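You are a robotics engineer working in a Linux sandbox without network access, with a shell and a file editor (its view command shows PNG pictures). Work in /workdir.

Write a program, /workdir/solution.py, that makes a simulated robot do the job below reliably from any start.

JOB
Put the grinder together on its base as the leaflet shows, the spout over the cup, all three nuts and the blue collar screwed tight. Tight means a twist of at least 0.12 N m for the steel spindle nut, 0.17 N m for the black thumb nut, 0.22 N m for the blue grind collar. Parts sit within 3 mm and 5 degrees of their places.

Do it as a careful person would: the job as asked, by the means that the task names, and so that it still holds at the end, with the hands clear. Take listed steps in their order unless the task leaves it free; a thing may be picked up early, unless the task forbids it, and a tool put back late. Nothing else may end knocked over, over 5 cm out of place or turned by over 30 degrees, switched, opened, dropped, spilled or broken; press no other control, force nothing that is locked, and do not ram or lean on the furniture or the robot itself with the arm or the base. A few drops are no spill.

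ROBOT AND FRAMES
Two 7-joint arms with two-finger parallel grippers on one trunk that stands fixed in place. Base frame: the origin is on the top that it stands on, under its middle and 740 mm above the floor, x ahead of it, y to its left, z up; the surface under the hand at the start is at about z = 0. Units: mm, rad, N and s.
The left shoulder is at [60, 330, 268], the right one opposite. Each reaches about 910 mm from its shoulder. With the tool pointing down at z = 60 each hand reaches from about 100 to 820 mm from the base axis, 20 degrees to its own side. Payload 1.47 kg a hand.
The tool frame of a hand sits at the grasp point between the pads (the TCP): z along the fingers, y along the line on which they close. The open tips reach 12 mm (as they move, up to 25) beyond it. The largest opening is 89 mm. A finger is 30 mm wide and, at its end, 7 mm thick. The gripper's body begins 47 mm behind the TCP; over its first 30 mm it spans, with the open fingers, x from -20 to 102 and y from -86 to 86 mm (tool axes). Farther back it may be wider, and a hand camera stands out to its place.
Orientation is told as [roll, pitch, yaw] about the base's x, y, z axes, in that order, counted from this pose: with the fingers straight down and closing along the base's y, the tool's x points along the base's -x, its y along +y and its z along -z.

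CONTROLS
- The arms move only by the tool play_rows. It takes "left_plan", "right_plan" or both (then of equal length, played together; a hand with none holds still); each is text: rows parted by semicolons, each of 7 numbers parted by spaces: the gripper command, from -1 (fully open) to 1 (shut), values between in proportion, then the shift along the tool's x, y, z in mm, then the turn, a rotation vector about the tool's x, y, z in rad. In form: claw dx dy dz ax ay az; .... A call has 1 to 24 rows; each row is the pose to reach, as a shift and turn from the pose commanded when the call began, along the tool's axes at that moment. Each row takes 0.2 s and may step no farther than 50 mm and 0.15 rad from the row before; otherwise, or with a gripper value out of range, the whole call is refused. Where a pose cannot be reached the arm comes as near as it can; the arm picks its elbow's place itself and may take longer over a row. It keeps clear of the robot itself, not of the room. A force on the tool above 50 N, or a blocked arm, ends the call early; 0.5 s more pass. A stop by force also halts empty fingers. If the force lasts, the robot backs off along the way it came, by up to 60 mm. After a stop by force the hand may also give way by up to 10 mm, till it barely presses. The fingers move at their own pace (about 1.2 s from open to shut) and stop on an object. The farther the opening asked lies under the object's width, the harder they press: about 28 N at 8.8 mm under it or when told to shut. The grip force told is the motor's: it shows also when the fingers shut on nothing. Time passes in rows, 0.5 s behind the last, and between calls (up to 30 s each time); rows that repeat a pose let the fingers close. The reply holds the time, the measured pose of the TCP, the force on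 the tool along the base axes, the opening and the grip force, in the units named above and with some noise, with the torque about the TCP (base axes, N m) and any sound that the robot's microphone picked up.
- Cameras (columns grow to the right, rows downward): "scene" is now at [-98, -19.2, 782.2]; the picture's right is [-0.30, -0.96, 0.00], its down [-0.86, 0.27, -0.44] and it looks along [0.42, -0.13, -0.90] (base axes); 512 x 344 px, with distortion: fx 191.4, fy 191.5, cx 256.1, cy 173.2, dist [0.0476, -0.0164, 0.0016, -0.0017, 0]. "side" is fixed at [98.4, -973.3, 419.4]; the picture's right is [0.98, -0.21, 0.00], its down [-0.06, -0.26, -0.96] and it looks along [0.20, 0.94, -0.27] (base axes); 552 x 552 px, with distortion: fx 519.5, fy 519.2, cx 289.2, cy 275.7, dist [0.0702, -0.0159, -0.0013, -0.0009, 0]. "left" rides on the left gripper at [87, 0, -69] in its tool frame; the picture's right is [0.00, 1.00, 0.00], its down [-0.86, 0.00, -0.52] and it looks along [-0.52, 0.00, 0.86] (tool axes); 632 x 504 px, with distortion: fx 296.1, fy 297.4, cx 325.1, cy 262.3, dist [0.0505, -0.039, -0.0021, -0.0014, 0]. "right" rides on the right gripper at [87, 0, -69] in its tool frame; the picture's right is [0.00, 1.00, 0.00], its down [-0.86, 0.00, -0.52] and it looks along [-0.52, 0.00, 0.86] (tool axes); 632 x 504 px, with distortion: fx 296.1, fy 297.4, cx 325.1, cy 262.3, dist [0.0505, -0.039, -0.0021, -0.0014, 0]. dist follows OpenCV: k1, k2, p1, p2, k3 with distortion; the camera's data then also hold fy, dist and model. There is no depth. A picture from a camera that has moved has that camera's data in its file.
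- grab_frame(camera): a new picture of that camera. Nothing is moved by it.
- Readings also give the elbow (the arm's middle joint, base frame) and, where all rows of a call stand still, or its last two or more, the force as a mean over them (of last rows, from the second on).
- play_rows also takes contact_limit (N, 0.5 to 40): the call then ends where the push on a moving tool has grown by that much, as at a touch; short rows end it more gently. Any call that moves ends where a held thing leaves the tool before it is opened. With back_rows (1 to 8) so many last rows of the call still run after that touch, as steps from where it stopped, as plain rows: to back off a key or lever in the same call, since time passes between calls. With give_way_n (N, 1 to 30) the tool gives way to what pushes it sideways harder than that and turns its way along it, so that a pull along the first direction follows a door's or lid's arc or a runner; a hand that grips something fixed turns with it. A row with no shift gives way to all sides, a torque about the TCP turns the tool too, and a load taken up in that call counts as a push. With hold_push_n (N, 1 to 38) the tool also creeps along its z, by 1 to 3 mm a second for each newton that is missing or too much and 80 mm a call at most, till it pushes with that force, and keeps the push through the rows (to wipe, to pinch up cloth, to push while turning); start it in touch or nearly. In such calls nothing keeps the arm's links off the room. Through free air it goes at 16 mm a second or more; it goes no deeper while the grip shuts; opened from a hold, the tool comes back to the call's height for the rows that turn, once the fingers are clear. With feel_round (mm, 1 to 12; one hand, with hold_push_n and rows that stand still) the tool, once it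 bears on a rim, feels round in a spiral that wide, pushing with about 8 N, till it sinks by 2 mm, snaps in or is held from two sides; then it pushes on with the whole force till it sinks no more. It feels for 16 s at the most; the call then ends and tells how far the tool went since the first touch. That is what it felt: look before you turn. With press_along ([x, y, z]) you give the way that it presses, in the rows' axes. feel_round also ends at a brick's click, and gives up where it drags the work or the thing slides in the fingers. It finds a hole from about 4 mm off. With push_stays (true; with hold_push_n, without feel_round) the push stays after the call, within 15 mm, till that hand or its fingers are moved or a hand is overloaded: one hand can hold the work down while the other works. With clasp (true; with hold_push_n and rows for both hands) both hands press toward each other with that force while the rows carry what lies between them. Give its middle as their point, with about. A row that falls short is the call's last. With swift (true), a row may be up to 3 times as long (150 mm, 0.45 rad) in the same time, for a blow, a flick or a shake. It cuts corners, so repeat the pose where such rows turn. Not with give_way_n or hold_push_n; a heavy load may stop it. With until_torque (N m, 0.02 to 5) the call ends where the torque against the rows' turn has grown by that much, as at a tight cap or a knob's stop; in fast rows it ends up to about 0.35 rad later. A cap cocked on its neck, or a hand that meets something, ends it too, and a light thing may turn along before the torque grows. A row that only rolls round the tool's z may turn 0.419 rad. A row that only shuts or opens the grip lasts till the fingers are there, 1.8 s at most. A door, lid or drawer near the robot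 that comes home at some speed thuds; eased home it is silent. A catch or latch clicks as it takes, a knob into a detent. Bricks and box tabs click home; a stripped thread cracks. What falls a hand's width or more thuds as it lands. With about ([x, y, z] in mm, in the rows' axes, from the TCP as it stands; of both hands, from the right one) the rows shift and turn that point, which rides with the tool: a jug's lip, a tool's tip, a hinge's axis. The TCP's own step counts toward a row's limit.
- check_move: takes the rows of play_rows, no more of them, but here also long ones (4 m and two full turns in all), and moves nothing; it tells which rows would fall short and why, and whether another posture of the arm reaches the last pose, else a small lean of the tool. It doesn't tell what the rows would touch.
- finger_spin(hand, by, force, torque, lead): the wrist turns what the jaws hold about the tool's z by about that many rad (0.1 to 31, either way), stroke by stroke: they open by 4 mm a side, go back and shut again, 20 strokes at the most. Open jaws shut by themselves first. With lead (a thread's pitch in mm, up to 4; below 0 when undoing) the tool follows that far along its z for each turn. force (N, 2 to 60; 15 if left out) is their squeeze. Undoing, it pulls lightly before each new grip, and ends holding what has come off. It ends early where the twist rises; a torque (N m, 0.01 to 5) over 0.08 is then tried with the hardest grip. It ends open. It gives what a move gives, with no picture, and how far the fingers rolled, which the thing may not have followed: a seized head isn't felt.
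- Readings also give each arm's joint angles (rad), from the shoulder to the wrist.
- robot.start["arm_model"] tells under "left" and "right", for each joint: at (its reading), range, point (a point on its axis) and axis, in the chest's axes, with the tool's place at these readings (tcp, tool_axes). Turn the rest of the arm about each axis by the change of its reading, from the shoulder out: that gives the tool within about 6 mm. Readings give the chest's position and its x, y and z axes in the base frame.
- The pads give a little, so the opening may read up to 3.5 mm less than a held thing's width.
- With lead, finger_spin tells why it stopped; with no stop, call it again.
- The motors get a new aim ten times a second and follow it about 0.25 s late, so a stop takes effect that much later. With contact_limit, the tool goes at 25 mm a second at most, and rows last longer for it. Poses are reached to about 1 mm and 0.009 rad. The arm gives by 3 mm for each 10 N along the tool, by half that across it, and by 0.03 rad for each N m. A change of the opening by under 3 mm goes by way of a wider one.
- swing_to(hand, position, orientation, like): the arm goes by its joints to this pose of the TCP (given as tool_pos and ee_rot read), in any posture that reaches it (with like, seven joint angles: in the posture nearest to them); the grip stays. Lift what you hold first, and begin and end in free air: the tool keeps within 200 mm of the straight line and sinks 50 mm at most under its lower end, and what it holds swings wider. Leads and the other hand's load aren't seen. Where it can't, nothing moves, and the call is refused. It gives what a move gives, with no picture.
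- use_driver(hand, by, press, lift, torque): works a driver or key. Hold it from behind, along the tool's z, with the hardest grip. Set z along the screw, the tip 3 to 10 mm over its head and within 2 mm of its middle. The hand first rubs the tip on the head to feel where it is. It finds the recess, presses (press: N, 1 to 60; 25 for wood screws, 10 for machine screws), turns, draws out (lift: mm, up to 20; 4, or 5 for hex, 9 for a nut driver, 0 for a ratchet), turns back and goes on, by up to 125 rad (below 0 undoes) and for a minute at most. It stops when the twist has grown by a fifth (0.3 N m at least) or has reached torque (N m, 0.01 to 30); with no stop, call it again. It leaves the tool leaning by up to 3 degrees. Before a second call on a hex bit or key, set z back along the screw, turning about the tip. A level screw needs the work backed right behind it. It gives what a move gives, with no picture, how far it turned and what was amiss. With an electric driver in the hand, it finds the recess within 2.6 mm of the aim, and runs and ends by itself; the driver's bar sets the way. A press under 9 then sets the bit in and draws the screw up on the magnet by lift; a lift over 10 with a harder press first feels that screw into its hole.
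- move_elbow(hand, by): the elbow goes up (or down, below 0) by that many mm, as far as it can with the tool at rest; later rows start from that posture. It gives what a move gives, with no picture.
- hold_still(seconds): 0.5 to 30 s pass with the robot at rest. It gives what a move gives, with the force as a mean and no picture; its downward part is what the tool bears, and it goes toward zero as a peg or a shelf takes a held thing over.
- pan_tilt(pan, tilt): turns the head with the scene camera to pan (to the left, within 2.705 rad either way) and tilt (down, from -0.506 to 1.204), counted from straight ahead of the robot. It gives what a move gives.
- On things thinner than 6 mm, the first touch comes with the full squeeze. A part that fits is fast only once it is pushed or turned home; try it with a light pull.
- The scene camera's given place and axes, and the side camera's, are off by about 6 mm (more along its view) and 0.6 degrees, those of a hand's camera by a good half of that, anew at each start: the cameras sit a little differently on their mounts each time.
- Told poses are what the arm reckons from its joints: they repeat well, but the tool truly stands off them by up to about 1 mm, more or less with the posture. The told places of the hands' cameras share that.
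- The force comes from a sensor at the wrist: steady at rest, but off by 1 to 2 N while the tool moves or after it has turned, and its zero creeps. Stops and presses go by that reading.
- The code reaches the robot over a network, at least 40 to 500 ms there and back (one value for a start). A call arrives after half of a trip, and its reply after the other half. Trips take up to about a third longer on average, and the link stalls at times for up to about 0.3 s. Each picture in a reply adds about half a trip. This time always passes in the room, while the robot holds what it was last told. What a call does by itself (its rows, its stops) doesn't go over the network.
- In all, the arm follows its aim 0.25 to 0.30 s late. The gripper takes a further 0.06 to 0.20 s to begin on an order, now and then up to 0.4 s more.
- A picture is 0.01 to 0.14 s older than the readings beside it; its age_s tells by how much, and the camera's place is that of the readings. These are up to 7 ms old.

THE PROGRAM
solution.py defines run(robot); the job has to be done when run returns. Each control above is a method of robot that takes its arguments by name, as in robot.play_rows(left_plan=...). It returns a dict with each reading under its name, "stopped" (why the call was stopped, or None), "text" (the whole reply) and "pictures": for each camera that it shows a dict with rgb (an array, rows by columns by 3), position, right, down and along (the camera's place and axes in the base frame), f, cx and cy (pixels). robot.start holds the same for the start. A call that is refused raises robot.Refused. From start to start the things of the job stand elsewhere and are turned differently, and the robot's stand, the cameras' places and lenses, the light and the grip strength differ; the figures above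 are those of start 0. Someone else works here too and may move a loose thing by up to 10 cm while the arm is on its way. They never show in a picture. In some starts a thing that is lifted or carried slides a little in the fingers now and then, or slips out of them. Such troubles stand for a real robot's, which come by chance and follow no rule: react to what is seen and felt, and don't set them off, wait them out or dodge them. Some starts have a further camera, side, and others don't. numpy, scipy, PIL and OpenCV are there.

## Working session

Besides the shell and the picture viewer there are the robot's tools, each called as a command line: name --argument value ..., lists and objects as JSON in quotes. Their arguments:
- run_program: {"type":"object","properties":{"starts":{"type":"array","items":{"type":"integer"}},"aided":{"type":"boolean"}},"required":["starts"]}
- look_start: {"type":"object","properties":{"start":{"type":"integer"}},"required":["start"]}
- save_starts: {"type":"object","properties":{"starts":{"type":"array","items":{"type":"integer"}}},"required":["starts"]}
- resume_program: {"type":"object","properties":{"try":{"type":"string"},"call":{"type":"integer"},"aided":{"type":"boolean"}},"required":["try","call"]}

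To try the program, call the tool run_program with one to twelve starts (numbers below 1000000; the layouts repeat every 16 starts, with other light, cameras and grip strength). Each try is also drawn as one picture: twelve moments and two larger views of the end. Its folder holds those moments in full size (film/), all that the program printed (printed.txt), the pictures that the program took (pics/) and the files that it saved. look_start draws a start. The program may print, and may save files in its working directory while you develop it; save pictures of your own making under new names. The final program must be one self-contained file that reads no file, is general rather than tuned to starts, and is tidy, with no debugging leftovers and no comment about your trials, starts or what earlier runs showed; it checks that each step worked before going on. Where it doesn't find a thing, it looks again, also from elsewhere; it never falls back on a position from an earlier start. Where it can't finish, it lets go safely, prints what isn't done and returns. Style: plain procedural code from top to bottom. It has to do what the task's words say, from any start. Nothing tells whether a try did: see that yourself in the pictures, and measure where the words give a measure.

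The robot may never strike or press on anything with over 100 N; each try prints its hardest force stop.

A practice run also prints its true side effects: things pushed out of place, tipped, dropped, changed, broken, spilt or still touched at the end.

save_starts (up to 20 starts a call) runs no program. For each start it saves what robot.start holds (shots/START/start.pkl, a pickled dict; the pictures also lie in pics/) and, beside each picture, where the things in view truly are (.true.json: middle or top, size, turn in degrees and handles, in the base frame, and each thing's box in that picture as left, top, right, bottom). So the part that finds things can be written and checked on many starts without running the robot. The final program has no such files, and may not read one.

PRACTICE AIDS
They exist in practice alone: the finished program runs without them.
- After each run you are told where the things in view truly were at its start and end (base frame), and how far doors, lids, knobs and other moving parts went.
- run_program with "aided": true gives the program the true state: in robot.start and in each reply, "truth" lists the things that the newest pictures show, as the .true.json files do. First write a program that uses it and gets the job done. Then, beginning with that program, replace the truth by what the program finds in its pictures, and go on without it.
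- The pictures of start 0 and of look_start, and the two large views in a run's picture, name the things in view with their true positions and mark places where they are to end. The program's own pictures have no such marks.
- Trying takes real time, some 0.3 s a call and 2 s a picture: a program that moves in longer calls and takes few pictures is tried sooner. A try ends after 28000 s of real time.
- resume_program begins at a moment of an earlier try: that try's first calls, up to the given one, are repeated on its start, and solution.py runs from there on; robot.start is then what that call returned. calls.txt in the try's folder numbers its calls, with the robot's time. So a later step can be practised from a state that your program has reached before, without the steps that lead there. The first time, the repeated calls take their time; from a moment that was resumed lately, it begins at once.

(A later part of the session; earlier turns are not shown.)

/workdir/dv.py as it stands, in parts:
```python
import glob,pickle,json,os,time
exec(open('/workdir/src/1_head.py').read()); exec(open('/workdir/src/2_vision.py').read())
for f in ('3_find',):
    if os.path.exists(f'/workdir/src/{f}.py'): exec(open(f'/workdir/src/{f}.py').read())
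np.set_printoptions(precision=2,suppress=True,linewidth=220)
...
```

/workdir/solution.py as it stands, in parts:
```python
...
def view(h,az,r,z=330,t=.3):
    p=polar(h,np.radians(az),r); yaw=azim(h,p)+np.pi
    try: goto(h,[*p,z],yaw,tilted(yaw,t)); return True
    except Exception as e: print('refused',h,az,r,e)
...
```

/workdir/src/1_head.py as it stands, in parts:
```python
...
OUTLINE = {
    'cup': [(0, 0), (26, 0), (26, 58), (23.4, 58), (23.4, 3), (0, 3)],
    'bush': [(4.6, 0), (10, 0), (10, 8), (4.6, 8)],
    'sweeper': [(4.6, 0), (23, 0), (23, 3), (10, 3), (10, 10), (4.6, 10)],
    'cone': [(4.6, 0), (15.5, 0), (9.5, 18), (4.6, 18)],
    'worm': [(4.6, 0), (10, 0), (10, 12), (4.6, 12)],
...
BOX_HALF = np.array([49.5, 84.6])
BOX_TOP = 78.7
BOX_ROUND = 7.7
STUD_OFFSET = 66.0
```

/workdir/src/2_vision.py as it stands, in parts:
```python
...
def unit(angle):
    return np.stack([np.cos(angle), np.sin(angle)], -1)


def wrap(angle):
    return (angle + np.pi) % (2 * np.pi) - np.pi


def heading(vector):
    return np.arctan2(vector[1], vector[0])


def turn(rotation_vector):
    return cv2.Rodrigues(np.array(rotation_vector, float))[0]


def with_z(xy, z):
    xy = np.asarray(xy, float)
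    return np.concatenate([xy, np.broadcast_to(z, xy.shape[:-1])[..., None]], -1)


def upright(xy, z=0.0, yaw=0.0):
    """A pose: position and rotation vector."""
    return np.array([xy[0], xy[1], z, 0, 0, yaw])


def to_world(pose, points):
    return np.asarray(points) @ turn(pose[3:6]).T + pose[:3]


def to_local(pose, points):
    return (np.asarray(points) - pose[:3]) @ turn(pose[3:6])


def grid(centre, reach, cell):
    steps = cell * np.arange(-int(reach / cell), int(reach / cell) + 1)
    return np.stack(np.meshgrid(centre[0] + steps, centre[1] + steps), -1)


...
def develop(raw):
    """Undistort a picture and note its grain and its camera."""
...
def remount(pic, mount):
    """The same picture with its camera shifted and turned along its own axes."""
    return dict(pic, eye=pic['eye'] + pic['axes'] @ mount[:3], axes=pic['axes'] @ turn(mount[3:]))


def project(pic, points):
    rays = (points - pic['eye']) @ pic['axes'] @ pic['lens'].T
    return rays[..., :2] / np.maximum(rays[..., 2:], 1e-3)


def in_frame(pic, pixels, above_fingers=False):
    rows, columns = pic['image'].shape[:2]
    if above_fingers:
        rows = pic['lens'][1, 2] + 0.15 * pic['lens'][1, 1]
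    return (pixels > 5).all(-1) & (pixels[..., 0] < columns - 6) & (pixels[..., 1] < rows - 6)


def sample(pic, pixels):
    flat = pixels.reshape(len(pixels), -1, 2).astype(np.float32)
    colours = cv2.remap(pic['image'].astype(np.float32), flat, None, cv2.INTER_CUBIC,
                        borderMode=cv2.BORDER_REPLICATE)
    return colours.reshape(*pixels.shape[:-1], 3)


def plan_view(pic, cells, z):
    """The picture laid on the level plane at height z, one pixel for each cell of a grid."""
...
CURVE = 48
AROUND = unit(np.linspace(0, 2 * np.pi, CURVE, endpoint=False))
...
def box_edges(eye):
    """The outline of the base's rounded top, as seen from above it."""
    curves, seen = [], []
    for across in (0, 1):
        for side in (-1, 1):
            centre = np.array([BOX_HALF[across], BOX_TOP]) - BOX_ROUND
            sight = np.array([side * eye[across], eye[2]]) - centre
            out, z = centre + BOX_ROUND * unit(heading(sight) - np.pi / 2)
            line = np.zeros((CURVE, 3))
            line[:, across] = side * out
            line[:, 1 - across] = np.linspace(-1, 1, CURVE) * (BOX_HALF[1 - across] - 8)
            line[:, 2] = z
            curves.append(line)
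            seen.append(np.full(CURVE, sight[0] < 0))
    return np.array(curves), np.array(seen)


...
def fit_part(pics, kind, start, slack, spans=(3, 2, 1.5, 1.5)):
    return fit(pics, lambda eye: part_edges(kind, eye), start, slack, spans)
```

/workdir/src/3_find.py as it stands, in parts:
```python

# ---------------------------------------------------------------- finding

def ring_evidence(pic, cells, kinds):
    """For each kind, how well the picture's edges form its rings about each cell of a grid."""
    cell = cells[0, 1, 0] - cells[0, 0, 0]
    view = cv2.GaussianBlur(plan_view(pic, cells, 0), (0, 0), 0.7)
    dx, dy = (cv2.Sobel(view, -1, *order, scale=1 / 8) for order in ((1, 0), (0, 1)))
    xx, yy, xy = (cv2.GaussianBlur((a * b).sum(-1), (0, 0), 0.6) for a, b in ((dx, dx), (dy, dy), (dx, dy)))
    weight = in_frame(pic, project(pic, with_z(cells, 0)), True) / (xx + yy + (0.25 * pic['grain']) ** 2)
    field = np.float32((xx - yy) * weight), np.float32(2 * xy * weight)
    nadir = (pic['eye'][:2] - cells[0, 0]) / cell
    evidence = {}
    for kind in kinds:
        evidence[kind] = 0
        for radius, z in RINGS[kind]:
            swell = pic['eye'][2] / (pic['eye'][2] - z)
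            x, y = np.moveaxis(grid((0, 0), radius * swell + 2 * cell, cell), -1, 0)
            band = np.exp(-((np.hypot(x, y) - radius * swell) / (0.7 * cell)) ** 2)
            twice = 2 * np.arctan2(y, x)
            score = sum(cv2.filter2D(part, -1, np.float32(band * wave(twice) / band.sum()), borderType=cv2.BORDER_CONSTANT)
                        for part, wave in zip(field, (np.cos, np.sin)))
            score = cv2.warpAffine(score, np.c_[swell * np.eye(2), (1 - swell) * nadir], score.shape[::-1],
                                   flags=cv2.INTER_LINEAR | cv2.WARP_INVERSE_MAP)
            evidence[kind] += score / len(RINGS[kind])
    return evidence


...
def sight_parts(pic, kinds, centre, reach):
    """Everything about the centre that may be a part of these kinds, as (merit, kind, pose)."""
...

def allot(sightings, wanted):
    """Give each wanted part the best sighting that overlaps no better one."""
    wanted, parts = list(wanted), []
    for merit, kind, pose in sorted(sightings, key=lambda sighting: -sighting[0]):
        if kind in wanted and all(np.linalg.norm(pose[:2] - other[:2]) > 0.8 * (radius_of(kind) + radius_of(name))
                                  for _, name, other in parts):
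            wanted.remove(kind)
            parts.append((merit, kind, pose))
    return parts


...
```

```bash
cd /workdir && python3 - <<'E'
s=open('src/1_head.py').read()
s=s.replace("STUD_OFFSET = 66.0\n","""STUD_OFFSET = 66.0
CUP_OFFSET = 83.0

# Where the fingers take each part: its width there, and the fingertips' height over its foot.
GRIP = {
    'cup': (52, 38), 'bush': (20, 2), 'sweeper': (46, 2), 'cone': (31, 1.5), 'worm': (21, 2.5),
    'spindle nut': (21, 4), 'housing': (59, 34), 'thumb nut': (24, 8), 'ring': (57, 31),
    'collar': (54, 21), 'seal': (49, 9.5), 'hopper': (58, 48), 'guard': (14, 17), 'lid': (18, 13),
}
# The leaflet's steps: the part, its seat on the base (toward the back, to the left), the height of its foot
# where it enters and where it rests, and the part that it enters where that is not the base.
STEPS = [
    ('cup', (-CUP_OFFSET, 0), 14, 9, None),
    ('bush', (0, 0), 143, 84, None),
    ('sweeper', (0, 0), 143, 92, None),
    ('cone', (0, 0), 143, 102, None),
    ('worm', (0, 0), 143, 120, None),
    ('spindle nut', (0, 0), 143, 138.6, None),
    ('housing', (0, 0), 146, 78, None),
    ('thumb nut', (0, STUD_OFFSET), 98, 92.3, None),
    ('thumb nut', (0, -STUD_OFFSET), 98, 92.3, None),
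    ('ring', (0, 0), 146, 104, 'housing'),
    ('collar', (0, 0), 146, 134.5, 'ring'),
    ('seal', (0, 0), 160, 152, 'collar'),
    ('hopper', (0, 0), 168, 156, 'seal'),
    ('guard', (0, 0), 224, 190, 'hopper'),
    ('lid', (0, 0), 224, 217, 'hopper'),
]
# Pitch, the height of the foot once screwed home, and the twist asked for.
THREAD = {'spindle nut': (1, 132.5, 0.12), 'thumb nut': (1, 84, 0.17), 'collar': (2, 128, 0.22)}

SHOULDER = {'left': np.array([60.0, 330.0]), 'right': np.array([60.0, -330.0])}
INWARD = {'left': -1, 'right': 1}
OPEN = 88.8
HIGH = 330.0
LOOK_BACK = 57.0
# Survey views: the bearing from the shoulder (inward counts up), the reach and the tool's tilt.
SURVEY = [(1.25, 280, 0), (0.45, 470, 0.3), (0.2, 280, 0), (-0.8, 280, 0)]
MORE_VIEWS = [(1.9, 250, 0), (0.85, 430, 0.3), (0.7, 250, 0), (-0.25, 470, 0.3), (-0.3, 250, 0), (-1.4, 250, 0)]

job = {}
""")
open('src/1_head.py','w').write(s)
s=open('src/2_vision.py').read()
s=s.replace("np.full(CURVE, sight[0] < 0)","np.full(CURVE, sight[0] < BOX_ROUND - 2)")
open('src/2_vision.py','w').write(s)
s=open('src/3_find.py').read()
s=s[:s.index("def allot(")]
s=s.replace("""# ---------------------------------------------------------------- finding
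""","""# ---------------------------------------------------------------- finding

def sight_base(pic, centre, reach):
    \"\"\"The likeliest place of the navy box, with the black tray in front of it, and how well it shows.\"\"\"
    cells = grid(centre, reach, 3.0)
    framed = in_frame(pic, project(pic, with_z(cells, BOX_TOP)))
    near = np.linalg.norm(cells - centre, axis=-1) < 300
    table = np.percentile(plan_view(pic, cells, 0)[framed & near], 65, axis=0)
    navy = framed
    for z in (15, BOX_TOP):
        colour = plan_view(pic, cells, z) / table
        blueness = (colour[..., 2] - colour[..., 0]) / (colour.sum(-1) + 0.3)
        navy = np.minimum(navy, np.clip(blueness / 0.07, 0, 1) * (colour[..., 1] < 0.75))
    window = grid((0, 0), 120, 3.0)
    best = (-1,)
    for yaw in np.arange(0, np.pi, 0.04):
        outside = (abs(window @ unit(yaw + np.array([0, np.pi / 2])).T) - BOX_HALF).max(-1)
        shape = (2.0 * (outside < 0) - (outside < 12)) / (outside < 0).sum()
        score = cv2.filter2D(np.float32(navy - 0.4), -1, np.float32(shape))
        best = max(best, (score.max(), yaw, *cells.reshape(-1, 2)[score.argmax()]))
    score, yaw, *xy = best
    tray = with_z(grid((-CUP_OFFSET - 8, 0), 20, 5.0), 10)
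    return score, min((upright(xy, 0, yaw - half) for half in (0, np.pi)),
                      key=lambda pose: np.median(sample(pic, project(pic, to_world(pose, tray)))))

""")
open('src/3_find.py','w').write(s.rstrip()+"\n")
E
cat > src/4_room.py <<'E'


# ---------------------------------------------------------------- room
# Obstacles are upright cylinders: rows of x, y, radius and top. A stance of a
# hand is x, y, z of the TCP, the bearing of its camera, and its tilt that way.

def radius_of(kind):
    return max(OUTLINE[kind])[0]


def height_of(kind):
    return max(z for _, z in OUTLINE[kind])


def cylinders_at(pose, cylinders):
    cylinders = np.array(cylinders, float)
    return np.c_[to_world(pose, with_z(cylinders[:, :2], 0))[:, :2], cylinders[:, 2:]]


def part_cylinders(kind, pose):
    cylinders = [(0, 0, radius_of(kind), pose[2] + height_of(kind))]
    if kind == 'housing':
        cylinders += [(0, y, 16, pose[2] + 12) for y in (-68, -44, 44, 68)]
        cylinders += [(x, 0, 13, pose[2] + 22) for x in (-63, -42)]
    return cylinders_at(pose, cylinders)


def grinder_cylinders():
    box = [(x, y, 12, BOX_TOP) for x in np.linspace(-39, 39, 5) for y in np.linspace(-74, 74, 9)]
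    box += [(-CUP_OFFSET, 0, 42, 14), (0, 0, 5, 143), (0, STUD_OFFSET, 4, 98), (0, -STUD_OFFSET, 4, 98)]
    fitted = [part_cylinders(kind, upright(seat, z)) for kind, seat, z in job['fitted']]
    return cylinders_at(job['base'], np.concatenate([box, *fitted]))


def robot_cylinders():
    feet = [(*shoulder, radius, top) for shoulder in SHOULDER.values() for radius, top in ((63, 15), (46, 300))]
    return np.array([*feet, (0, 0, 30, 500)])


def clearance(points, cylinders):
    points = points.reshape(-1, 1, 3)
    beside = np.linalg.norm(points[..., :2] - cylinders[:, :2], axis=-1) - cylinders[:, 2]
    return np.maximum(beside, points[..., 2] - cylinders[:, 3]).min()


def behind_base(points):
    return to_local(job['base'], points)[..., 0]


def leaflet_height(points):
    """The leaflet leans back behind the base: its height under these points, below zero in front of it."""
    return np.minimum(1.5 * (behind_base(points) - 190), 270)


def near_wall(points):
    return behind_base(points).max() > 395


def tool_axes(stance):
    cos, sin = unit(stance[3])
    return np.array([[cos, sin, 0], [sin, -cos, 0], [0, 0, -1]]) @ turn([0, stance[4], 0])


def tip_length(gap):
    """How far the fingertips reach beyond the TCP at this opening."""
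    return np.sqrt(55 ** 2 - (gap / 2 - 9) ** 2) - 30


def hand_points(stance, gap):
    """Points on the fingers, the gripper's body, the camera and the wrist."""
    tip = tip_length(gap)
    fingers = [(x, side * (gap / 2 + out), z) for x in (-15, 0, 15) for side in (-1, 1)
               for out, z in ((0, tip), (7, tip), (14, tip - 20), (27, tip - 46), (42, -47))]
    camera = [(x, y, -47) for x in (40, 60, 80, 102) for y in (-22, 0, 22)]
    wrist = [with_z(AROUND[::4] * half, z) for half, z in (((38, 55), -77), ((48, 48), -170))]
    return np.concatenate([fingers, camera, *wrist]) @ tool_axes(stance).T + stance[:3]


def headroom(hand, stance):
    """The lowest TCP height at which the hand and its load pass well over everything there."""
    points = hand_points(stance, job['opening'][hand])
    if job['load'] and job['load']['hand'] == hand:
        reach = 80 if job['load']['kind'] == 'housing' else radius_of(job['load']['kind'])
        foot = stance[:3] + tool_axes(stance) @ job['load']['foot']
        points = np.concatenate([points, [foot], foot + with_z(reach * AROUND[::3], 0)])
    cylinders = grinder_cylinders()
    near = np.linalg.norm(points[:, None, :2] - cylinders[:, :2], axis=-1) < cylinders[:, 2] + 20
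    under = np.maximum((near * cylinders[:, 3]).max(-1), leaflet_height(points)).clip(height_of('hopper'))
    return stance[2] + (under + 14 - points[:, 2]).max()


def loose_parts():
    """Give each part that is still loose the best sighting that overlaps no better one."""
    wanted, parts, taken = list(job['loose']), [], np.array([(0, 0, 0, 0)])
    for _, kind, pose in sorted(job['sightings'], key=lambda sighting: -sighting[0]):
        if kind in wanted:
            own = part_cylinders(kind, pose)
            gaps = np.linalg.norm(own[:, None, :2] - taken[:, :2], axis=-1) - own[:, None, 2] - taken[:, 2]
            if gaps.min() > -5:
                wanted.remove(kind)
                parts.append((kind, pose))
                taken = np.concatenate([taken, own])
    return parts


def obstacles(but_at):
    """Everything on the table except the part at this place."""
    parts = [part_cylinders(kind, pose) for kind, pose in loose_parts() if np.linalg.norm(pose[:2] - but_at) > 15]
    return np.concatenate([grinder_cylinders(), robot_cylinders(), *parts])


# ---------------------------------------------------------------- moving

def command(control, **arguments):
    reply = getattr(job['robot'], control)(**arguments)
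    if 'clock' in reply:
        job['readings'] = reply
    if reply.get('stopped'): note('  stop', control, reply['stopped'][:150])  # dev
    if 'sound' in reply['text'] or 'microphone' in reply['text']: note('  SOUND', [l for l in reply['text'].split('\n') if 'sound' in l or 'micro' in l])  # dev
    return reply


def reading(hand, name):
    return np.array(job['readings'][f'{hand}_{name}'], float)


def tool_now(hand):
    axes = Rotation.from_euler('xyz', reading(hand, 'ee_rot')).as_matrix() * (-1, 1, -1)
    return reading(hand, 'tool_pos'), axes


def stance_now(hand):
    position, axes = tool_now(hand)
    return np.array([*position, heading(axes[:, 1]) + np.pi / 2, np.arcsin(axes[2, 0])])


def plan_text(hand, moves):
    claw = np.clip(1 - 2 * job['opening'][hand] / OPEN, -1, 1)
    return {f'{hand}_plan': '; '.join(' '.join(f'{value:.4f}' for value in (claw, *move)) for move in moves)}


def moves_to(hand, stances):
    position, axes = tool_now(hand)
    return [(*(stance[:3] - position) @ axes, *Rotation.from_matrix(axes.T @ tool_axes(stance)).as_rotvec())
            for stance in stances]


def play(hand, moves, **guards):
    return command('play_rows', **plan_text(hand, moves), **guards)['stopped']


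def stay(hand, **guards):
    return play(hand, np.zeros((2, 6)), **guards)


def set_fingers(hand, gap):
    job['opening'][hand] = gap
    stay(hand)


def follow(hand, stances, step=42, **guards):
    """Go through the stances in straight lines. Returns why the hand stopped early, if it did."""
    corners = np.array([stance_now(hand), *stances])
    corners[:, 3] = np.unwrap(corners[:, 3])
    path = []
    for start, end in zip(corners, corners[1:]):
        rows = max(np.linalg.norm((end - start)[:3]) / step, np.linalg.norm((end - start)[3:]) / 0.13)
        path += list(np.linspace(start, end, int(rows) + 2)[1:])
    for first in range(0, len(path), 22):
        stopped = play(hand, moves_to(hand, path[first:first + 22] + path[first + 22:first + 23 - len(path)][:0]), **guards)
        if stopped:
            return stopped
    return None


def lower(hand, z, limit=4):
    """Go straight down to this height, or till something is touched."""
    return follow(hand, [at_height(stance_now(hand), z)], step=6, contact_limit=limit)


def at_height(stance, z):
    return np.array([stance[0], stance[1], z, stance[3], stance[4]])


def bearing(hand, xy):
    return heading(xy[:2] - SHOULDER[hand])


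def reach_to(hand, xy):
    return np.linalg.norm(xy[:2] - SHOULDER[hand])


def route(hand, goal):
    """Stances from here to the goal: round the shoulder, the way that the wrist can roll, and over everything."""
    ends = np.array([[bearing(hand, end), reach_to(hand, end), end[2], wrap(end[3] - bearing(hand, end)), end[4]]
                     for end in (stance_now(hand), goal)])
    roll = -INWARD[hand] * reading(hand, 'joint angles')[6]
    ends[0, 3] = roll + wrap(ends[0, 3] - roll)
    sweep, stretch, _, twist, lean = ends[1] - ends[0]
    count = int(max(np.hypot(sweep * ends[:, 1].max(), stretch) / 36, np.hypot(sweep + twist, lean) / 0.125)) + 2
    path = np.array([(*SHOULDER[hand] + reach * unit(angle), z, angle + roll, tilt)
                     for angle, reach, z, roll, tilt in np.linspace(*ends, count)])
    needed = np.maximum(maximum_filter([headroom(hand, stance) for stance in path], 3), path[:, 2])
    path[:, 2] = np.minimum(np.maximum.accumulate(needed), np.maximum.accumulate(needed[::-1])[::-1])
    if path[0, 2] < ends[0, 2] + 3:
        path = path[1:]
    return [*path, goal] if path[-1, 2] > goal[2] + 1 else [*path[:-1], goal]


def in_reach(hand, stances):
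    stances = stances[:-3][::len(stances) // 20 + 1] + stances[-3:]
    try:
        text = command('check_move', **plan_text(hand, moves_to(hand, stances)))['text']
    except job['robot'].Refused:
        return False
    if 'fall short' in text: note('  check', stances[-1], text[:200])  # dev
    return 'fall short' not in text


def travel(hand, goal):
    """Returns whether the hand came to the goal."""
    stopped = follow(hand, route(hand, goal))
    miss = stance_now(hand) - goal
    if np.linalg.norm(miss[:3]) > 3: note('  travel miss', hand, goal, miss, reading(hand, 'joint angles'))  # dev
    return not stopped and np.linalg.norm(miss[:3]) < 6 and abs(wrap(miss[3])) < 0.1


def swing(hand, stance):
    """Go by the joints to a stance in free air, ending with the elbow up. Returns whether that was possible."""
    reach = reach_to(hand, stance)
    like = [INWARD[hand] * bearing(hand, stance), np.interp(reach, (150, 370, 700), (-0.8, -0.25, 1.0)), 0,
            np.interp(reach, (150, 370, 700), (2.9, 2.4, 0.9)), 0, 1,
            -INWARD[hand] * wrap(stance[3] - bearing(hand, stance))]
    orientation = Rotation.from_matrix(tool_axes(stance) * (-1, 1, -1)).as_euler('xyz')
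    try:
        return not command('swing_to', hand=hand, position=stance[:3].tolist(), orientation=orientation.tolist(),
                           like=[float(angle) for angle in like])['stopped']
    except job['robot'].Refused:
        note('  swing refused', hand, stance)  # dev
        return False


def straighten(hand):
    """Bring an elbow that has wandered back to the top."""
    if abs(reading(hand, 'joint angles')[[2, 4]]).max() > 0.4:
        stance = stance_now(hand)
        stance[2] = max(stance[2], headroom(hand, stance) + 50)
        before = reading(hand, 'joint angles')  # dev
        follow(hand, [stance])
        swing(hand, stance)
        note('  straighten', before, reading(hand, 'joint angles'))  # dev


def high_stance(hand, inward, reach, tilt=0.0):
    angle = INWARD[hand] * inward
    return np.array([*SHOULDER[hand] + reach * unit(angle), HIGH, angle, tilt])


def clear_of_wall(hand, inward, reach):
    """Whether the hand can swing out to this bearing without coming near the wall."""
    return not any(near_wall(hand_points(high_stance(hand, angle, reach), OPEN)) for angle in np.linspace(1, inward, 9))


def parking(hand):
    inward = next((angle for angle in np.arange(-0.7, 1, 0.2) if clear_of_wall(hand, angle, 260)), 1)
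    return high_stance(hand, inward, 260)


def park(hand):
    goal = parking(hand)
    if np.linalg.norm((stance_now(hand) - goal)[:3]) > 20:
        job['opening'][hand] = OPEN
        if not (travel(hand, goal) or travel(hand, goal)):
            raise RuntimeError(f'the {hand} arm cannot be moved out of the way')
        straighten(hand)


def take_turn(hand):
    park('left' if hand == 'right' else 'right')
    straighten(hand)
E
python3 - <<'E'
s=open('/workdir/src/4_room.py').read()
s=s.replace("path[first:first + 22] + path[first + 22:first + 23 - len(path)][:0]","path[first:first + 22]")
s=s.replace("""    for first in range(0, len(path), 22):""","""    path.append(path[-1])
    for first in range(0, len(path) - 1, 22):""").replace("path[first:first + 22]","path[first:first + 22 + (first + 23 == len(path))]")
open('/workdir/src/4_room.py','w').write(s)
E
```

```text
(no output)
```

```bash
cd /workdir && python3 - <<'E'
s=open('/workdir/src/4_room.py').read()
a=s.index("    path.append(path[-1])"); b=s.index("def at_height(")
s=s[:a]+'''    for piece in np.array_split(path + path[-1:], len(path) // 22 + 1):
        stopped = play(hand, moves_to(hand, piece), **guards)
        if stopped:
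            return stopped
    return None


def lower(hand, stance, limit=4):
    """Go gently down to the stance, or till something is touched."""
    follow(hand, [stance], step=6, contact_limit=limit)


'''+s[b:]
open('/workdir/src/4_room.py','w').write(s)
E
cat > src/5_job.py <<'E'


# ---------------------------------------------------------------- looking

def picture(hand, tag=''):
    raw = command('grab_frame', camera=hand)['pictures'][hand]
    keep(tag, hand, raw)  # dev
    return remount(develop(raw), job['mount'][hand])


def look_stance(hand, xy, yaw, z):
    """A stance, at least this high, from which the camera looks steeply down on a place."""
    place = xy - LOOK_BACK * unit(yaw)
    place = SHOULDER[hand] + max(reach_to(hand, place), 205) * unit(bearing(hand, place))
    stance = np.array([*place, z, yaw, 0])
    return at_height(stance, max(z, headroom(hand, stance)))


def find_base_roughly():
    pic = develop(job['robot'].start['pictures']['scene'])
    for pan, tilt in ((0, 1.1), (0.6, 1.0), (-0.6, 1.0), (0, 0.7), (None, None)):
        score, pose = sight_base(pic, np.array([375, 0]), 600)
        note('scene base', score, pose)  # dev
        if score > 0.22:
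            return pose
        if pan is not None:
            command('pan_tilt', pan=pan, tilt=tilt)
            pic = develop(command('grab_frame', camera='scene')['pictures']['scene'])
    raise RuntimeError('the base was not found')


def fit_base(pic, spans=(4, 3, 2, 1.5, 1.5)):
    """Update the base's pose from a picture. Returns whether its outline showed there."""
    pose, quality = fit([pic], box_edges, job['base'], [3, 3, 0, 0, 0, 0.03], spans)
    note('  base', (pose - job['base'])[[0, 1, 5]] * (1, 1, 57.3), round(quality, 2))  # dev
    if quality > 0.5:
        job['base'] = pose
    return quality > 0.5


def find_base(hand):
    """Look for the base from high above the place where it was last seen."""
    for aside in (0, 1.2, -1.2):
        xy = job['base'][:2]
        travel(hand, look_stance(hand, xy, bearing(hand, xy) + aside, HIGH))
        pic = picture(hand, 'findbase')
        score, pose = sight_base(pic, xy, 240)
        note('  sight base', score, pose)  # dev
        if score > 0.2:
            before = job['base']
            job['base'] = upright(pose, 0, before[5] + wrap(2 * (pose[5] - before[5])) / 2)
            if fit_base(pic, (8, 5, 3, 2, 2)):
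                return
            job['base'] = before
    raise RuntimeError('the base is not to be seen')


def calibrate(hand):
    """Find how the camera sits on its mount from two pairs of opposite views of the bare base."""
    pics = []
    for quarter, (back, z) in enumerate(2 * [(LOOK_BACK, 215), (10, 185)]):
        yaw = bearing(hand, job['base']) + (quarter - 1.5) * np.pi / 2
        travel(hand, np.array([*job['base'][:2] - back * unit(yaw), z, yaw, 0]))
        pics.append(picture(hand, 'cal'))
    numbers, quality = fit(pics, bare_base_edges, np.r_[job['base'], np.zeros(6)],
                           [5, 5, 0, 0, 0, 0.05, 3, 3, 3, 0.01, 0.01, 0.01], (14, 10, 7, 5, 3, 2, 1.5, 1.5))
    note('calibrated', hand, numbers * np.r_[1, 1, 1, 1, 1, 57.3, 1, 1, 1, 1e3, 1e3, 1e3], quality)  # dev
    if quality > 0.45:
        job['base'], job['mount'][hand] = numbers[:6], numbers[6:]
    return quality > 0.45


def take_stock(pic, centre, reach):
    """Add what a picture shows about a place to the sightings; older ones in plain view count for less."""
    fixed = np.concatenate([grinder_cylinders(), robot_cylinders()])

    def in_view(kind, pose):
        radius, z = RINGS[kind][0]
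        ray = np.linspace(with_z(pose[:2], z), pic['eye'], 50)
        return (abs(pose[:2] - centre).max() < reach - radius and clearance(np.r_[ray, [pose[:3]]], fixed) > 0
                and in_frame(pic, project(pic, with_z(pose[:2] + radius * AROUND, z)), True).all())

    job['sightings'] = [(merit * (0.8 if in_view(kind, pose) else 1), kind, pose)
                        for merit, kind, pose in job['sightings']]
    fresh = [(merit * (0.7 if behind_base(pose[:3]) > 200 else 1), kind, pose)
             for merit, kind, pose in sight_parts(pic, dict.fromkeys(job['loose']), centre, reach)
             if merit > 0.6 * sure_merit(kind) and in_view(kind, pose) and behind_base(pose[:3]) < 320]
    job['sightings'] += fresh
    return fresh


def sure_merit(kind):
    """A sighting this good is no chance likeness. The clear hopper never shows well."""
    return 0.24 if kind == 'hopper' else 0.4


def forget(xy, within):
    job['sightings'] = [(merit, kind, pose) for merit, kind, pose in job['sightings']
                        if np.linalg.norm(pose[:2] - xy) > within]


def look_round(hand, stance):
    job['opening'][hand] = OPEN
    travel(hand, stance)
    pic = picture(hand, 'survey')
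    take_stock(pic, pic['eye'][:2] + 0.4 * pic['eye'][2] * pic['axes'][:2, 2], 440)


def views(hand, listed):
    """The listed survey views, drawn in or left out where they would come near the leaflet or the wall."""
    stances = []
    for inward, reach, tilt in listed:
        while reach > 250 and behind_base(high_stance(hand, inward, reach + 87)[:3]) > 270:
            reach -= 20
        if clear_of_wall(hand, inward, reach):
            stances.append(high_stance(hand, inward, reach, tilt))
    return stances


def places_of(kind):
    return [pose for name, pose in loose_parts() if name == kind]


def whereabouts(kind, near):
    """Where a loose part is believed to be. Without a sighting of it, the table is searched."""
    looks = [(hand, stance) for hand in sorted(SHOULDER, key=lambda hand: reach_to(hand, near))
             for stance in sorted(views(hand, SURVEY + MORE_VIEWS), key=lambda view: np.linalg.norm(view[:2] - near))]
    while not places_of(kind):
        if not looks:
            raise RuntimeError(f'the {kind} was not found')
        hand, stance = looks.pop(0)
        take_turn(hand)
        look_round(hand, stance)
    return min(places_of(kind), key=lambda pose: np.linalg.norm(pose[:2] - near))


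# ---------------------------------------------------------------- picking up

def grip_stance(kind, pose, yaw, tilt):
    """The stance that puts the pads on a part. A tilted hand takes it near the fingertips' lower corner."""
    width, height = GRIP[kind]
    stance = np.array([*pose[:2], max(height, 2 + 6 * abs(np.sin(tilt))), yaw, tilt])
    stance[:3] -= tool_axes(stance) @ (-9 * np.sign(tilt), 0, tip_length(width))
    return stance


def close_look(hand, kind, pose, grip):
    yaw = bearing(hand, pose) if grip[4] else grip[3]
    return look_stance(hand, pose[:2], yaw, height_of(kind) + 85)


def choose_grip(hand, kind, pose):
    """The reachable grip with the most room round it. Near its own foot an arm has to tilt the hand."""
    around = obstacles(pose[:2])
    out = bearing(hand, pose)
    liked = pose[5] if kind == 'housing' else out + 0.5 * wrap(job['base'][5] - out)
    options = []
    for tilt in (0, -0.15, -0.3, -0.45, 0.3, 0.5, 0.7, 0.9):
        for roll in np.arange(-3, 3.01, 0.2):
            grip = grip_stance(kind, pose, out + roll, tilt)
            points = hand_points(grip, GRIP[kind][0] + 16)
            wrist_out = (grip[:2] - 280 * tool_axes(grip)[:2, 2] - SHOULDER[hand]) @ unit(out)
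            if wrist_out > 200 and points[:, 2].min() > 0 and not near_wall(points):
                leaflet = (points[:, 2] - leaflet_height(points)).min()
                merit = min(clearance(points, around), 14) + 0.2 * np.clip(leaflet, -50, 30)
                options.append((merit - 2 * abs(wrap(out + roll - liked)) - 12 * abs(tilt) - 8 * (tilt != 0), grip))
    options.sort(key=lambda option: -option[0])
    for _ in range(12):
        if options:
            grip = options[0][1]
            above = at_height(grip, headroom(hand, grip))
            if in_reach(hand, route(hand, close_look(hand, kind, pose, grip)) + [above, grip]):
                note('  grip', kind, hand, 'r', round(reach_to(hand, pose)), 'roll', round(wrap(grip[3] - out), 1), 'tilt', grip[4], 'room', round(clearance(hand_points(grip, GRIP[kind][0] + 16), around)))  # dev
                return grip
            options = [(merit, other) for merit, other in options
                       if other[4] != grip[4] or abs(other[3] - grip[3]) > 0.5]
    return None


def approach(kind):
    """Bring a hand over a loose part and see it from close by. Returns the hand, the part's pose and a grip."""
    near = job['base'][:2]
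    for _ in range(10):
        expected = whereabouts(kind, near)
        near = expected[:2]
        for hand in sorted(SHOULDER, key=lambda hand: reach_to(hand, expected)):
            take_turn(hand)
            job['opening'][hand] = GRIP[kind][0] + 16
            grip = choose_grip(hand, kind, expected)
            if grip is not None:
                break
        else:
            raise RuntimeError(f'the {kind} is out of reach')
        travel(hand, close_look(hand, kind, expected, grip))
        forget(near, 20)
        fresh = take_stock(picture(hand, 'close ' + kind), near, 150)
        note('  close', [(round(m, 2), k, (p[:2] - near).round(1).tolist()) for m, k, p in sorted(fresh, key=lambda s: -s[0]) if np.linalg.norm(p[:2] - near) < 30 or k == kind][:4])  # dev
        seen = [pose for merit, name, pose in fresh if name == kind and merit > 0.7 * sure_merit(kind)
                and any(pose is place for place in places_of(kind))]
        if not seen:
            look_round(hand, look_stance(hand, near - 40 * unit(bearing(hand, near)), bearing(hand, near), HIGH))
            continue
        pose = min(seen, key=lambda place: np.linalg.norm(place[:2] - near))
        grip = grip_stance(kind, pose, *grip[3:])
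        room = clearance(hand_points(grip, GRIP[kind][0] + 16), obstacles(pose[:2]))
        if np.linalg.norm(pose[:2] - near) < 8 and (room > 3 or job['crowded'] == kind):
            return hand, pose, grip
        near, job['crowded'] = pose[:2], kind
    raise RuntimeError(f'the {kind} could not be made out')


def load_pose():
    """Where the part in the fingers is, by the arm's readings."""
    load = job['load']
    position, axes = tool_now(load['hand'])
    foot = position + axes @ load['foot']
    return upright(foot, foot[2], stance_now(load['hand'])[3] + load['turned'])


def load_stance(xy, z, yaw, tilt=0.0):
    """The stance that puts the foot of the part in the fingers at this place."""
    stance = np.array([*xy, z, yaw, tilt])
    stance[:3] -= tool_axes(stance) @ job['load']['foot']
    return stance


def load_shift(pic, spans):
    """How far a picture shows the held part from where it should be (tool's x, y and turn), and how clearly."""
    kind, expected = job['load']['kind'], load_pose()
    pose, quality = fit_part([pic], kind, expected, [2, 2, 0, 0, 0, 0.05 * (kind == 'housing')], spans)
    along = (pose - expected)[:3] @ tool_now(job['load']['hand'])[1]
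    return np.array([along[0], along[1], pose[5] - expected[5]]), quality


def holding(hand, kind):
    return abs(reading(hand, 'finger_gap') - GRIP[kind][0]) < 5


def grasp(hand, kind, pose, grip):
    """Come down on a part and shut the fingers. Returns whether it is in them."""
    width, height = GRIP[kind]
    travel(hand, at_height(grip, grip[2] + height_of(kind) - height + 10))
    for _ in range(2):
        if stance_now(hand)[2] > grip[2] + 2:
            lower(hand, grip)
    position, axes = tool_now(hand)
    foot = (pose[:3] - position) @ axes
    job['load'] = dict(hand=hand, kind=kind, foot=foot, turned=pose[5] - stance_now(hand)[3])
    shift, quality = load_shift(picture(hand, 'low ' + kind), (6, 4, 2, 2))
    note('  low', foot, 'dz', round(position[2] - grip[2], 1), 'shift', shift * (1, 1, 57.3), round(quality, 2))  # dev
    if position[2] < grip[2] + 2 and quality > 0.6 * sure_merit(kind) and np.hypot(*shift[:2]) < 4:
        foot[1] = 0
        set_fingers(hand, 0)
        if holding(hand, kind):
            shift, quality = load_shift(picture(hand, 'shut ' + kind), (6, 4, 2, 2))
            note('  shut', reading(hand, 'finger_gap'), 'shift', shift * (1, 1, 57.3), round(quality, 2))  # dev
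            job['load']['turned'] += shift[2]
            job['load']['shift'] = shift * (1, 1, 0)
            forget(pose[:2], radius_of(kind) + 10)
            job['loose'].remove(kind)
            return True
        set_fingers(hand, width + 16)
    job['load'] = None
    return False


def let_go(hand, kind):
    set_fingers(hand, GRIP[kind][0] + (5 if kind == 'guard' else 12))
    job['load'] = None


def set_down():
    """Stand the part in the fingers on a free piece of the table where it is easily taken again."""
    hand, kind = job['load']['hand'], job['load']['kind']
    now, around = stance_now(hand), obstacles(np.array([np.inf, np.inf]))
    rim = with_z((80 if kind == 'housing' else radius_of(kind) + 15) * AROUND[::3], 0)
    options = []
    for spot in to_world(job['base'], with_z(grid((-50, 0), 400, 25), 0)).reshape(-1, 3):
        reaches = [reach_to(arm, spot) for arm in SHOULDER]
        if -230 < behind_base(spot) < 130 and 240 < min(reaches) and reach_to(hand, spot) < 520 and spot[0] > 100:
            roll = wrap(now[3] - bearing(hand, now)) if job['load']['tilt'] else 0
            stance = load_stance(spot[:2], 0, bearing(hand, spot) + roll, job['load']['tilt'])
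            points = np.concatenate([hand_points(stance, GRIP[kind][0] + 12), spot + rim, [spot]])
            room = min(clearance(points, around), (points[:, 2] - leaflet_height(points)).min())
            options.append((min(room, 25) - 0.03 * np.linalg.norm(spot[:2] - now[:2]), stance))
    options.sort(key=lambda option: -option[0])
    stance = next((stance for _, stance in options[:12] if in_reach(hand, route(hand, stance))), options[0][1])
    travel(hand, at_height(stance, stance[2] + 20))
    for _ in range(2):
        if stance_now(hand)[2] > stance[2] + 2:
            lower(hand, at_height(stance, stance[2] - 1))
    note('  set down', load_pose(), reading(hand, 'finger_gap'))  # dev
    give_up_load()


def give_up_load():
    """Open the fingers and count the part as loose again, about where it was held."""
    hand, kind, pose = job['load']['hand'], job['load']['kind'], load_pose()
    let_go(hand, kind)
    job['loose'].append(kind)
    job['sightings'].append((1.0, kind, upright(pose, 0, pose[5])))


def pick_up(kind):
    for _ in range(6):
        hand, pose, grip = approach(kind)
        if grasp(hand, kind, pose, grip):
            job['load']['tilt'] = grip[4]
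            if not grip[4]:
                return hand
            set_down()
    raise RuntimeError(f'the {kind} could not be picked up')


# ---------------------------------------------------------------- fitting on

def seat_xy(seat):
    return to_world(job['base'], (*seat, 0))[:2]


def work_yaw(kind):
    """The camera points to the back of the base, but away from the box where the cup goes in."""
    return job['base'][5] + np.pi * (kind == 'cup')


def look_at_base(hand, kind, seat, tag):
    """A picture from above a seat in which the base has been measured, or None if the load was lost on the way."""
    for _ in range(3):
        travel(hand, look_stance(hand, seat_xy(seat), work_yaw(kind), 215))
        if job['load'] and not holding(hand, kind):
            return None
        pic = picture(hand, tag + kind)
        if fit_base(pic):
            return pic
        find_base(hand)
    raise RuntimeError('the base cannot be measured')


def fitted_offset(pic, kind, seat, z):
    """How far a picture shows a fitted part from its seat, and how clearly."""
    expected = upright(seat_xy(seat), z, job['base'][5])
    pose, quality = fit_part([pic], kind, expected, [1.5, 1.5, 0, 0, 0, 0.03 * (kind == 'housing')], (4, 3, 2, 1.5))
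    return pose[:2] - expected[:2], quality


def insert(hand, xy, yaw, entry, rest):
    """Lower the held part onto its seat, feeling for the way in if it catches. Returns whether it rests there."""
    above, below = load_stance(xy, entry + 3, yaw), load_stance(xy, rest - 1.5, yaw)
    travel(hand, above)
    for _ in range(3):
        if np.linalg.norm(load_pose()[:2] - xy) > 0.3:
            follow(hand, [above])
    note('  above', load_pose()[:2] - xy, wrap(stance_now(hand)[3] - yaw) * 57.3)  # dev
    for attempt in range(4):
        if not holding(hand, job['load']['kind']):
            return False
        if attempt == 2:
            stay(hand, hold_push_n=8, feel_round=4)
            below[:2] = stance_now(hand)[:2]
        else:
            lower(hand, below, 4 + attempt)
        note('  insert', attempt, load_pose()[:3] - (*xy, rest), reading(hand, 'force'))  # dev
        if load_pose()[2] < rest + 2:
            return holding(hand, job['load']['kind'])
    return False


def twist_borne(hand, kind, limit):
    """Turn a nut slowly on, up to this twist, and measure the twist that it bears."""
    play(hand, [(0, 0, 0, 0, 0, -0.35 * row) for row in (1, 2)])
    set_fingers(hand, 0)
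    stopped = play(hand, [(0, 0, 0, 0, 0, 0.03 * row) for row in range(1, 24)], until_torque=limit)
    command('hold_still', seconds=0.5)
    loaded = reading(hand, 'torque')[2]
    yaw = stance_now(hand)[3]  # dev
    set_fingers(hand, GRIP[kind][0] + 10)
    note('  twist', loaded, reading(hand, 'torque')[2], 'rows', stopped and stopped[:18], 'foot', load_pose()[2])  # dev
    return reading(hand, 'torque')[2] - loaded if stopped else 0.0


def screw_home(hand, kind):
    pitch, home, wanted = THREAD[kind]
    angle_left = 2 * np.pi * ((load_pose()[2] - home) / pitch + 2)
    for _ in range(8):
        reply = command('finger_spin', hand=hand, by=float(np.clip(angle_left, 1, 31)), force=20,
                        torque=1.4 * wanted, lead=pitch)
        angle_left -= abs(reply.get('fingers rolled', 0))
        job['opening'][hand] = GRIP[kind][0] + 10
        note('  spin', reply.get('fingers rolled'), reply.get('strokes'), 'foot', load_pose()[:3], 'left', angle_left)  # dev
        if reply['stopped'] or angle_left < 1:
            twist = twist_borne(hand, kind, 1.35 * wanted)
            if twist > 1.15 * wanted:
                print(f'the {kind} bears a twist of {twist:.2f} N m')
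                return
            if angle_left < -4:
                break
    raise RuntimeError(f'the {kind} does not come tight')


def bring_to_seat(kind, seat, entry, rest, host):
    """Fetch a part and lower it onto its seat. Returns the hand that still holds it there."""
    for _ in range(6):
        hand = job['load']['hand'] if job['load'] else pick_up(kind)
        pic = look_at_base(hand, kind, (0, 0), 'over ')
        if pic is None:
            note('  LOST on the way', load_pose())  # dev
            give_up_load()
            continue
        shift, quality = load_shift(pic, (8, 5, 3, 2, 2))
        slid = shift - job['load']['shift']
        note('  held', reading(hand, 'finger_gap'), 'slid', slid * (1, 1, 57.3), round(quality, 2))  # dev
        if np.hypot(*slid[:2]) > 1.5 or quality < 0.6 * sure_merit(kind):
            note('  SLID')  # dev
            set_down()
            continue
        xy = seat_xy(seat)
        if host:
            offset, quality = fitted_offset(pic, *next(part for part in job['fitted'] if part[0] == host))
            note('  host', offset, round(quality, 2))  # dev
            xy = xy + 0.8 * offset * (quality > 0.6 * sure_merit(host))
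        yaw = job['base'][5] - job['load']['turned'] - slid[2] if kind == 'housing' else work_yaw(kind)
        if insert(hand, xy, yaw, entry, rest):
            return hand
    raise RuntimeError(f'the {kind} does not go onto its seat')


def fit_on(kind, seat, entry, rest, host):
    note('STEP', kind)  # dev
    hand = bring_to_seat(kind, seat, entry, rest, host)
    try:
        if kind in THREAD:
            screw_home(hand, kind)
            rest = THREAD[kind][1]
    finally:
        let_go(hand, kind)
        job['fitted'].append((kind, seat, rest))
    offset, quality = fitted_offset(look_at_base(hand, kind, seat, 'placed '), kind, seat, rest)
    note('  placed', offset, round(quality, 2))  # dev
    if np.linalg.norm(offset) > 3 or quality < 0.5 * sure_merit(kind):
        note('  NOT SEEN ON SEAT')  # dev
        return  # dev
        raise RuntimeError(f'the {kind} is not seen on its seat')


# ---------------------------------------------------------------- the job

def get_ready():
    """Find the base, calibrate both hand cameras on it and survey the table."""
    job['base'] = find_base_roughly()
    if not swing('left', parking('left')):
        park('left')
    swing('right', high_stance('right', bearing('right', job['base']), 320))
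    for hand in ('right', 'left'):
        take_turn(hand)
        for _ in range(3):
            find_base(hand)
            if calibrate(hand):
                break
        else:
            raise RuntimeError(f'the {hand} camera cannot be calibrated')
        for stance in views(hand, SURVEY):
            look_round(hand, stance)
    note('stock', [(kind, pose[:2].round().tolist(), round(next(m for m, k, p in job['sightings'] if p is pose), 2)) for kind, pose in loose_parts()])  # dev


def withdraw():
    if job['load']:
        set_down()
    for hand in sorted(SHOULDER, key=lambda hand: np.linalg.norm(stance_now(hand)[:2] - job['base'][:2])):
        park(hand)


def run(robot):
    job.update(robot=robot, readings=robot.start, base=None, load=None, crowded=None, fitted=[], sightings=[],
               loose=[step[0] for step in STEPS], opening=dict.fromkeys(SHOULDER, OPEN),
               mount={hand: np.zeros(6) for hand in SHOULDER})
    done = 0
    try:
        get_ready()
        for step in STEPS[:LAST]:
            fit_on(*step)
            done += 1
        print('the grinder is put together')
    except (RuntimeError, robot.Refused) as trouble:
        print(f'stopped: {trouble}; not done:', ', '.join(step[0] for step in STEPS[done:]))
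    try:
        if job['base'] is not None:
            withdraw()
    except (RuntimeError, robot.Refused) as trouble:
        print('the hands could not be withdrawn:', trouble)
E
cat > src/9_dev.py <<'E'


import pickle, time
np.set_printoptions(precision=2, suppress=True, linewidth=250, legacy='1.25')
T0 = time.time()


def note(*words):
    print(f"[{job['readings']['clock']:.0f}]", *words, flush=True)


def keep(tag, hand, raw):
    job['shots'] = job.get('shots', 0) + 1
    state = {k: v for k, v in job.items() if k not in ('robot', 'readings', 'sightings')}
    state['readings'] = {k: v for k, v in job['readings'].items() if k not in ('pictures', 'arm_model')}
    pickle.dump((tag, hand, dict(raw), state), open(f"s{job['shots']:03d}_{tag.replace(' ', '_')}.pkl", 'wb'))
E
cat > build.py <<'E'
import sys,re
src=''.join(open(f'/workdir/src/{f}.py').read() for f in('1_head','2_vision','3_find','4_room','5_job'))
if sys.argv[1]=='final':
    src=''.join(l for l in src.splitlines(True) if not l.rstrip().endswith('# dev')).replace('STEPS[:LAST]','STEPS')
    src=re.sub(r"picture\(hand, (?:'[a-z ]*'|tag)(?: \+ kind)?\)","picture(hand)",src).replace("def picture(hand, tag='')","def picture(hand)")
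    src=re.sub(r", '(over|placed) '\)",")",src).replace("seat, tag):","seat):")
else: src+=open('/workdir/src/9_dev.py').read()+f'\nLAST = {sys.argv[1]}\n'
open('/workdir/solution.py','w').write(src); compile(src,'s','exec'); print(len(src.splitlines()),'lines')
E
python3 build.py 3; python3 -m pyflakes solution.py 2>&1 | head
```

```text
1225 lines
python3.13: No module named pyflakes
```

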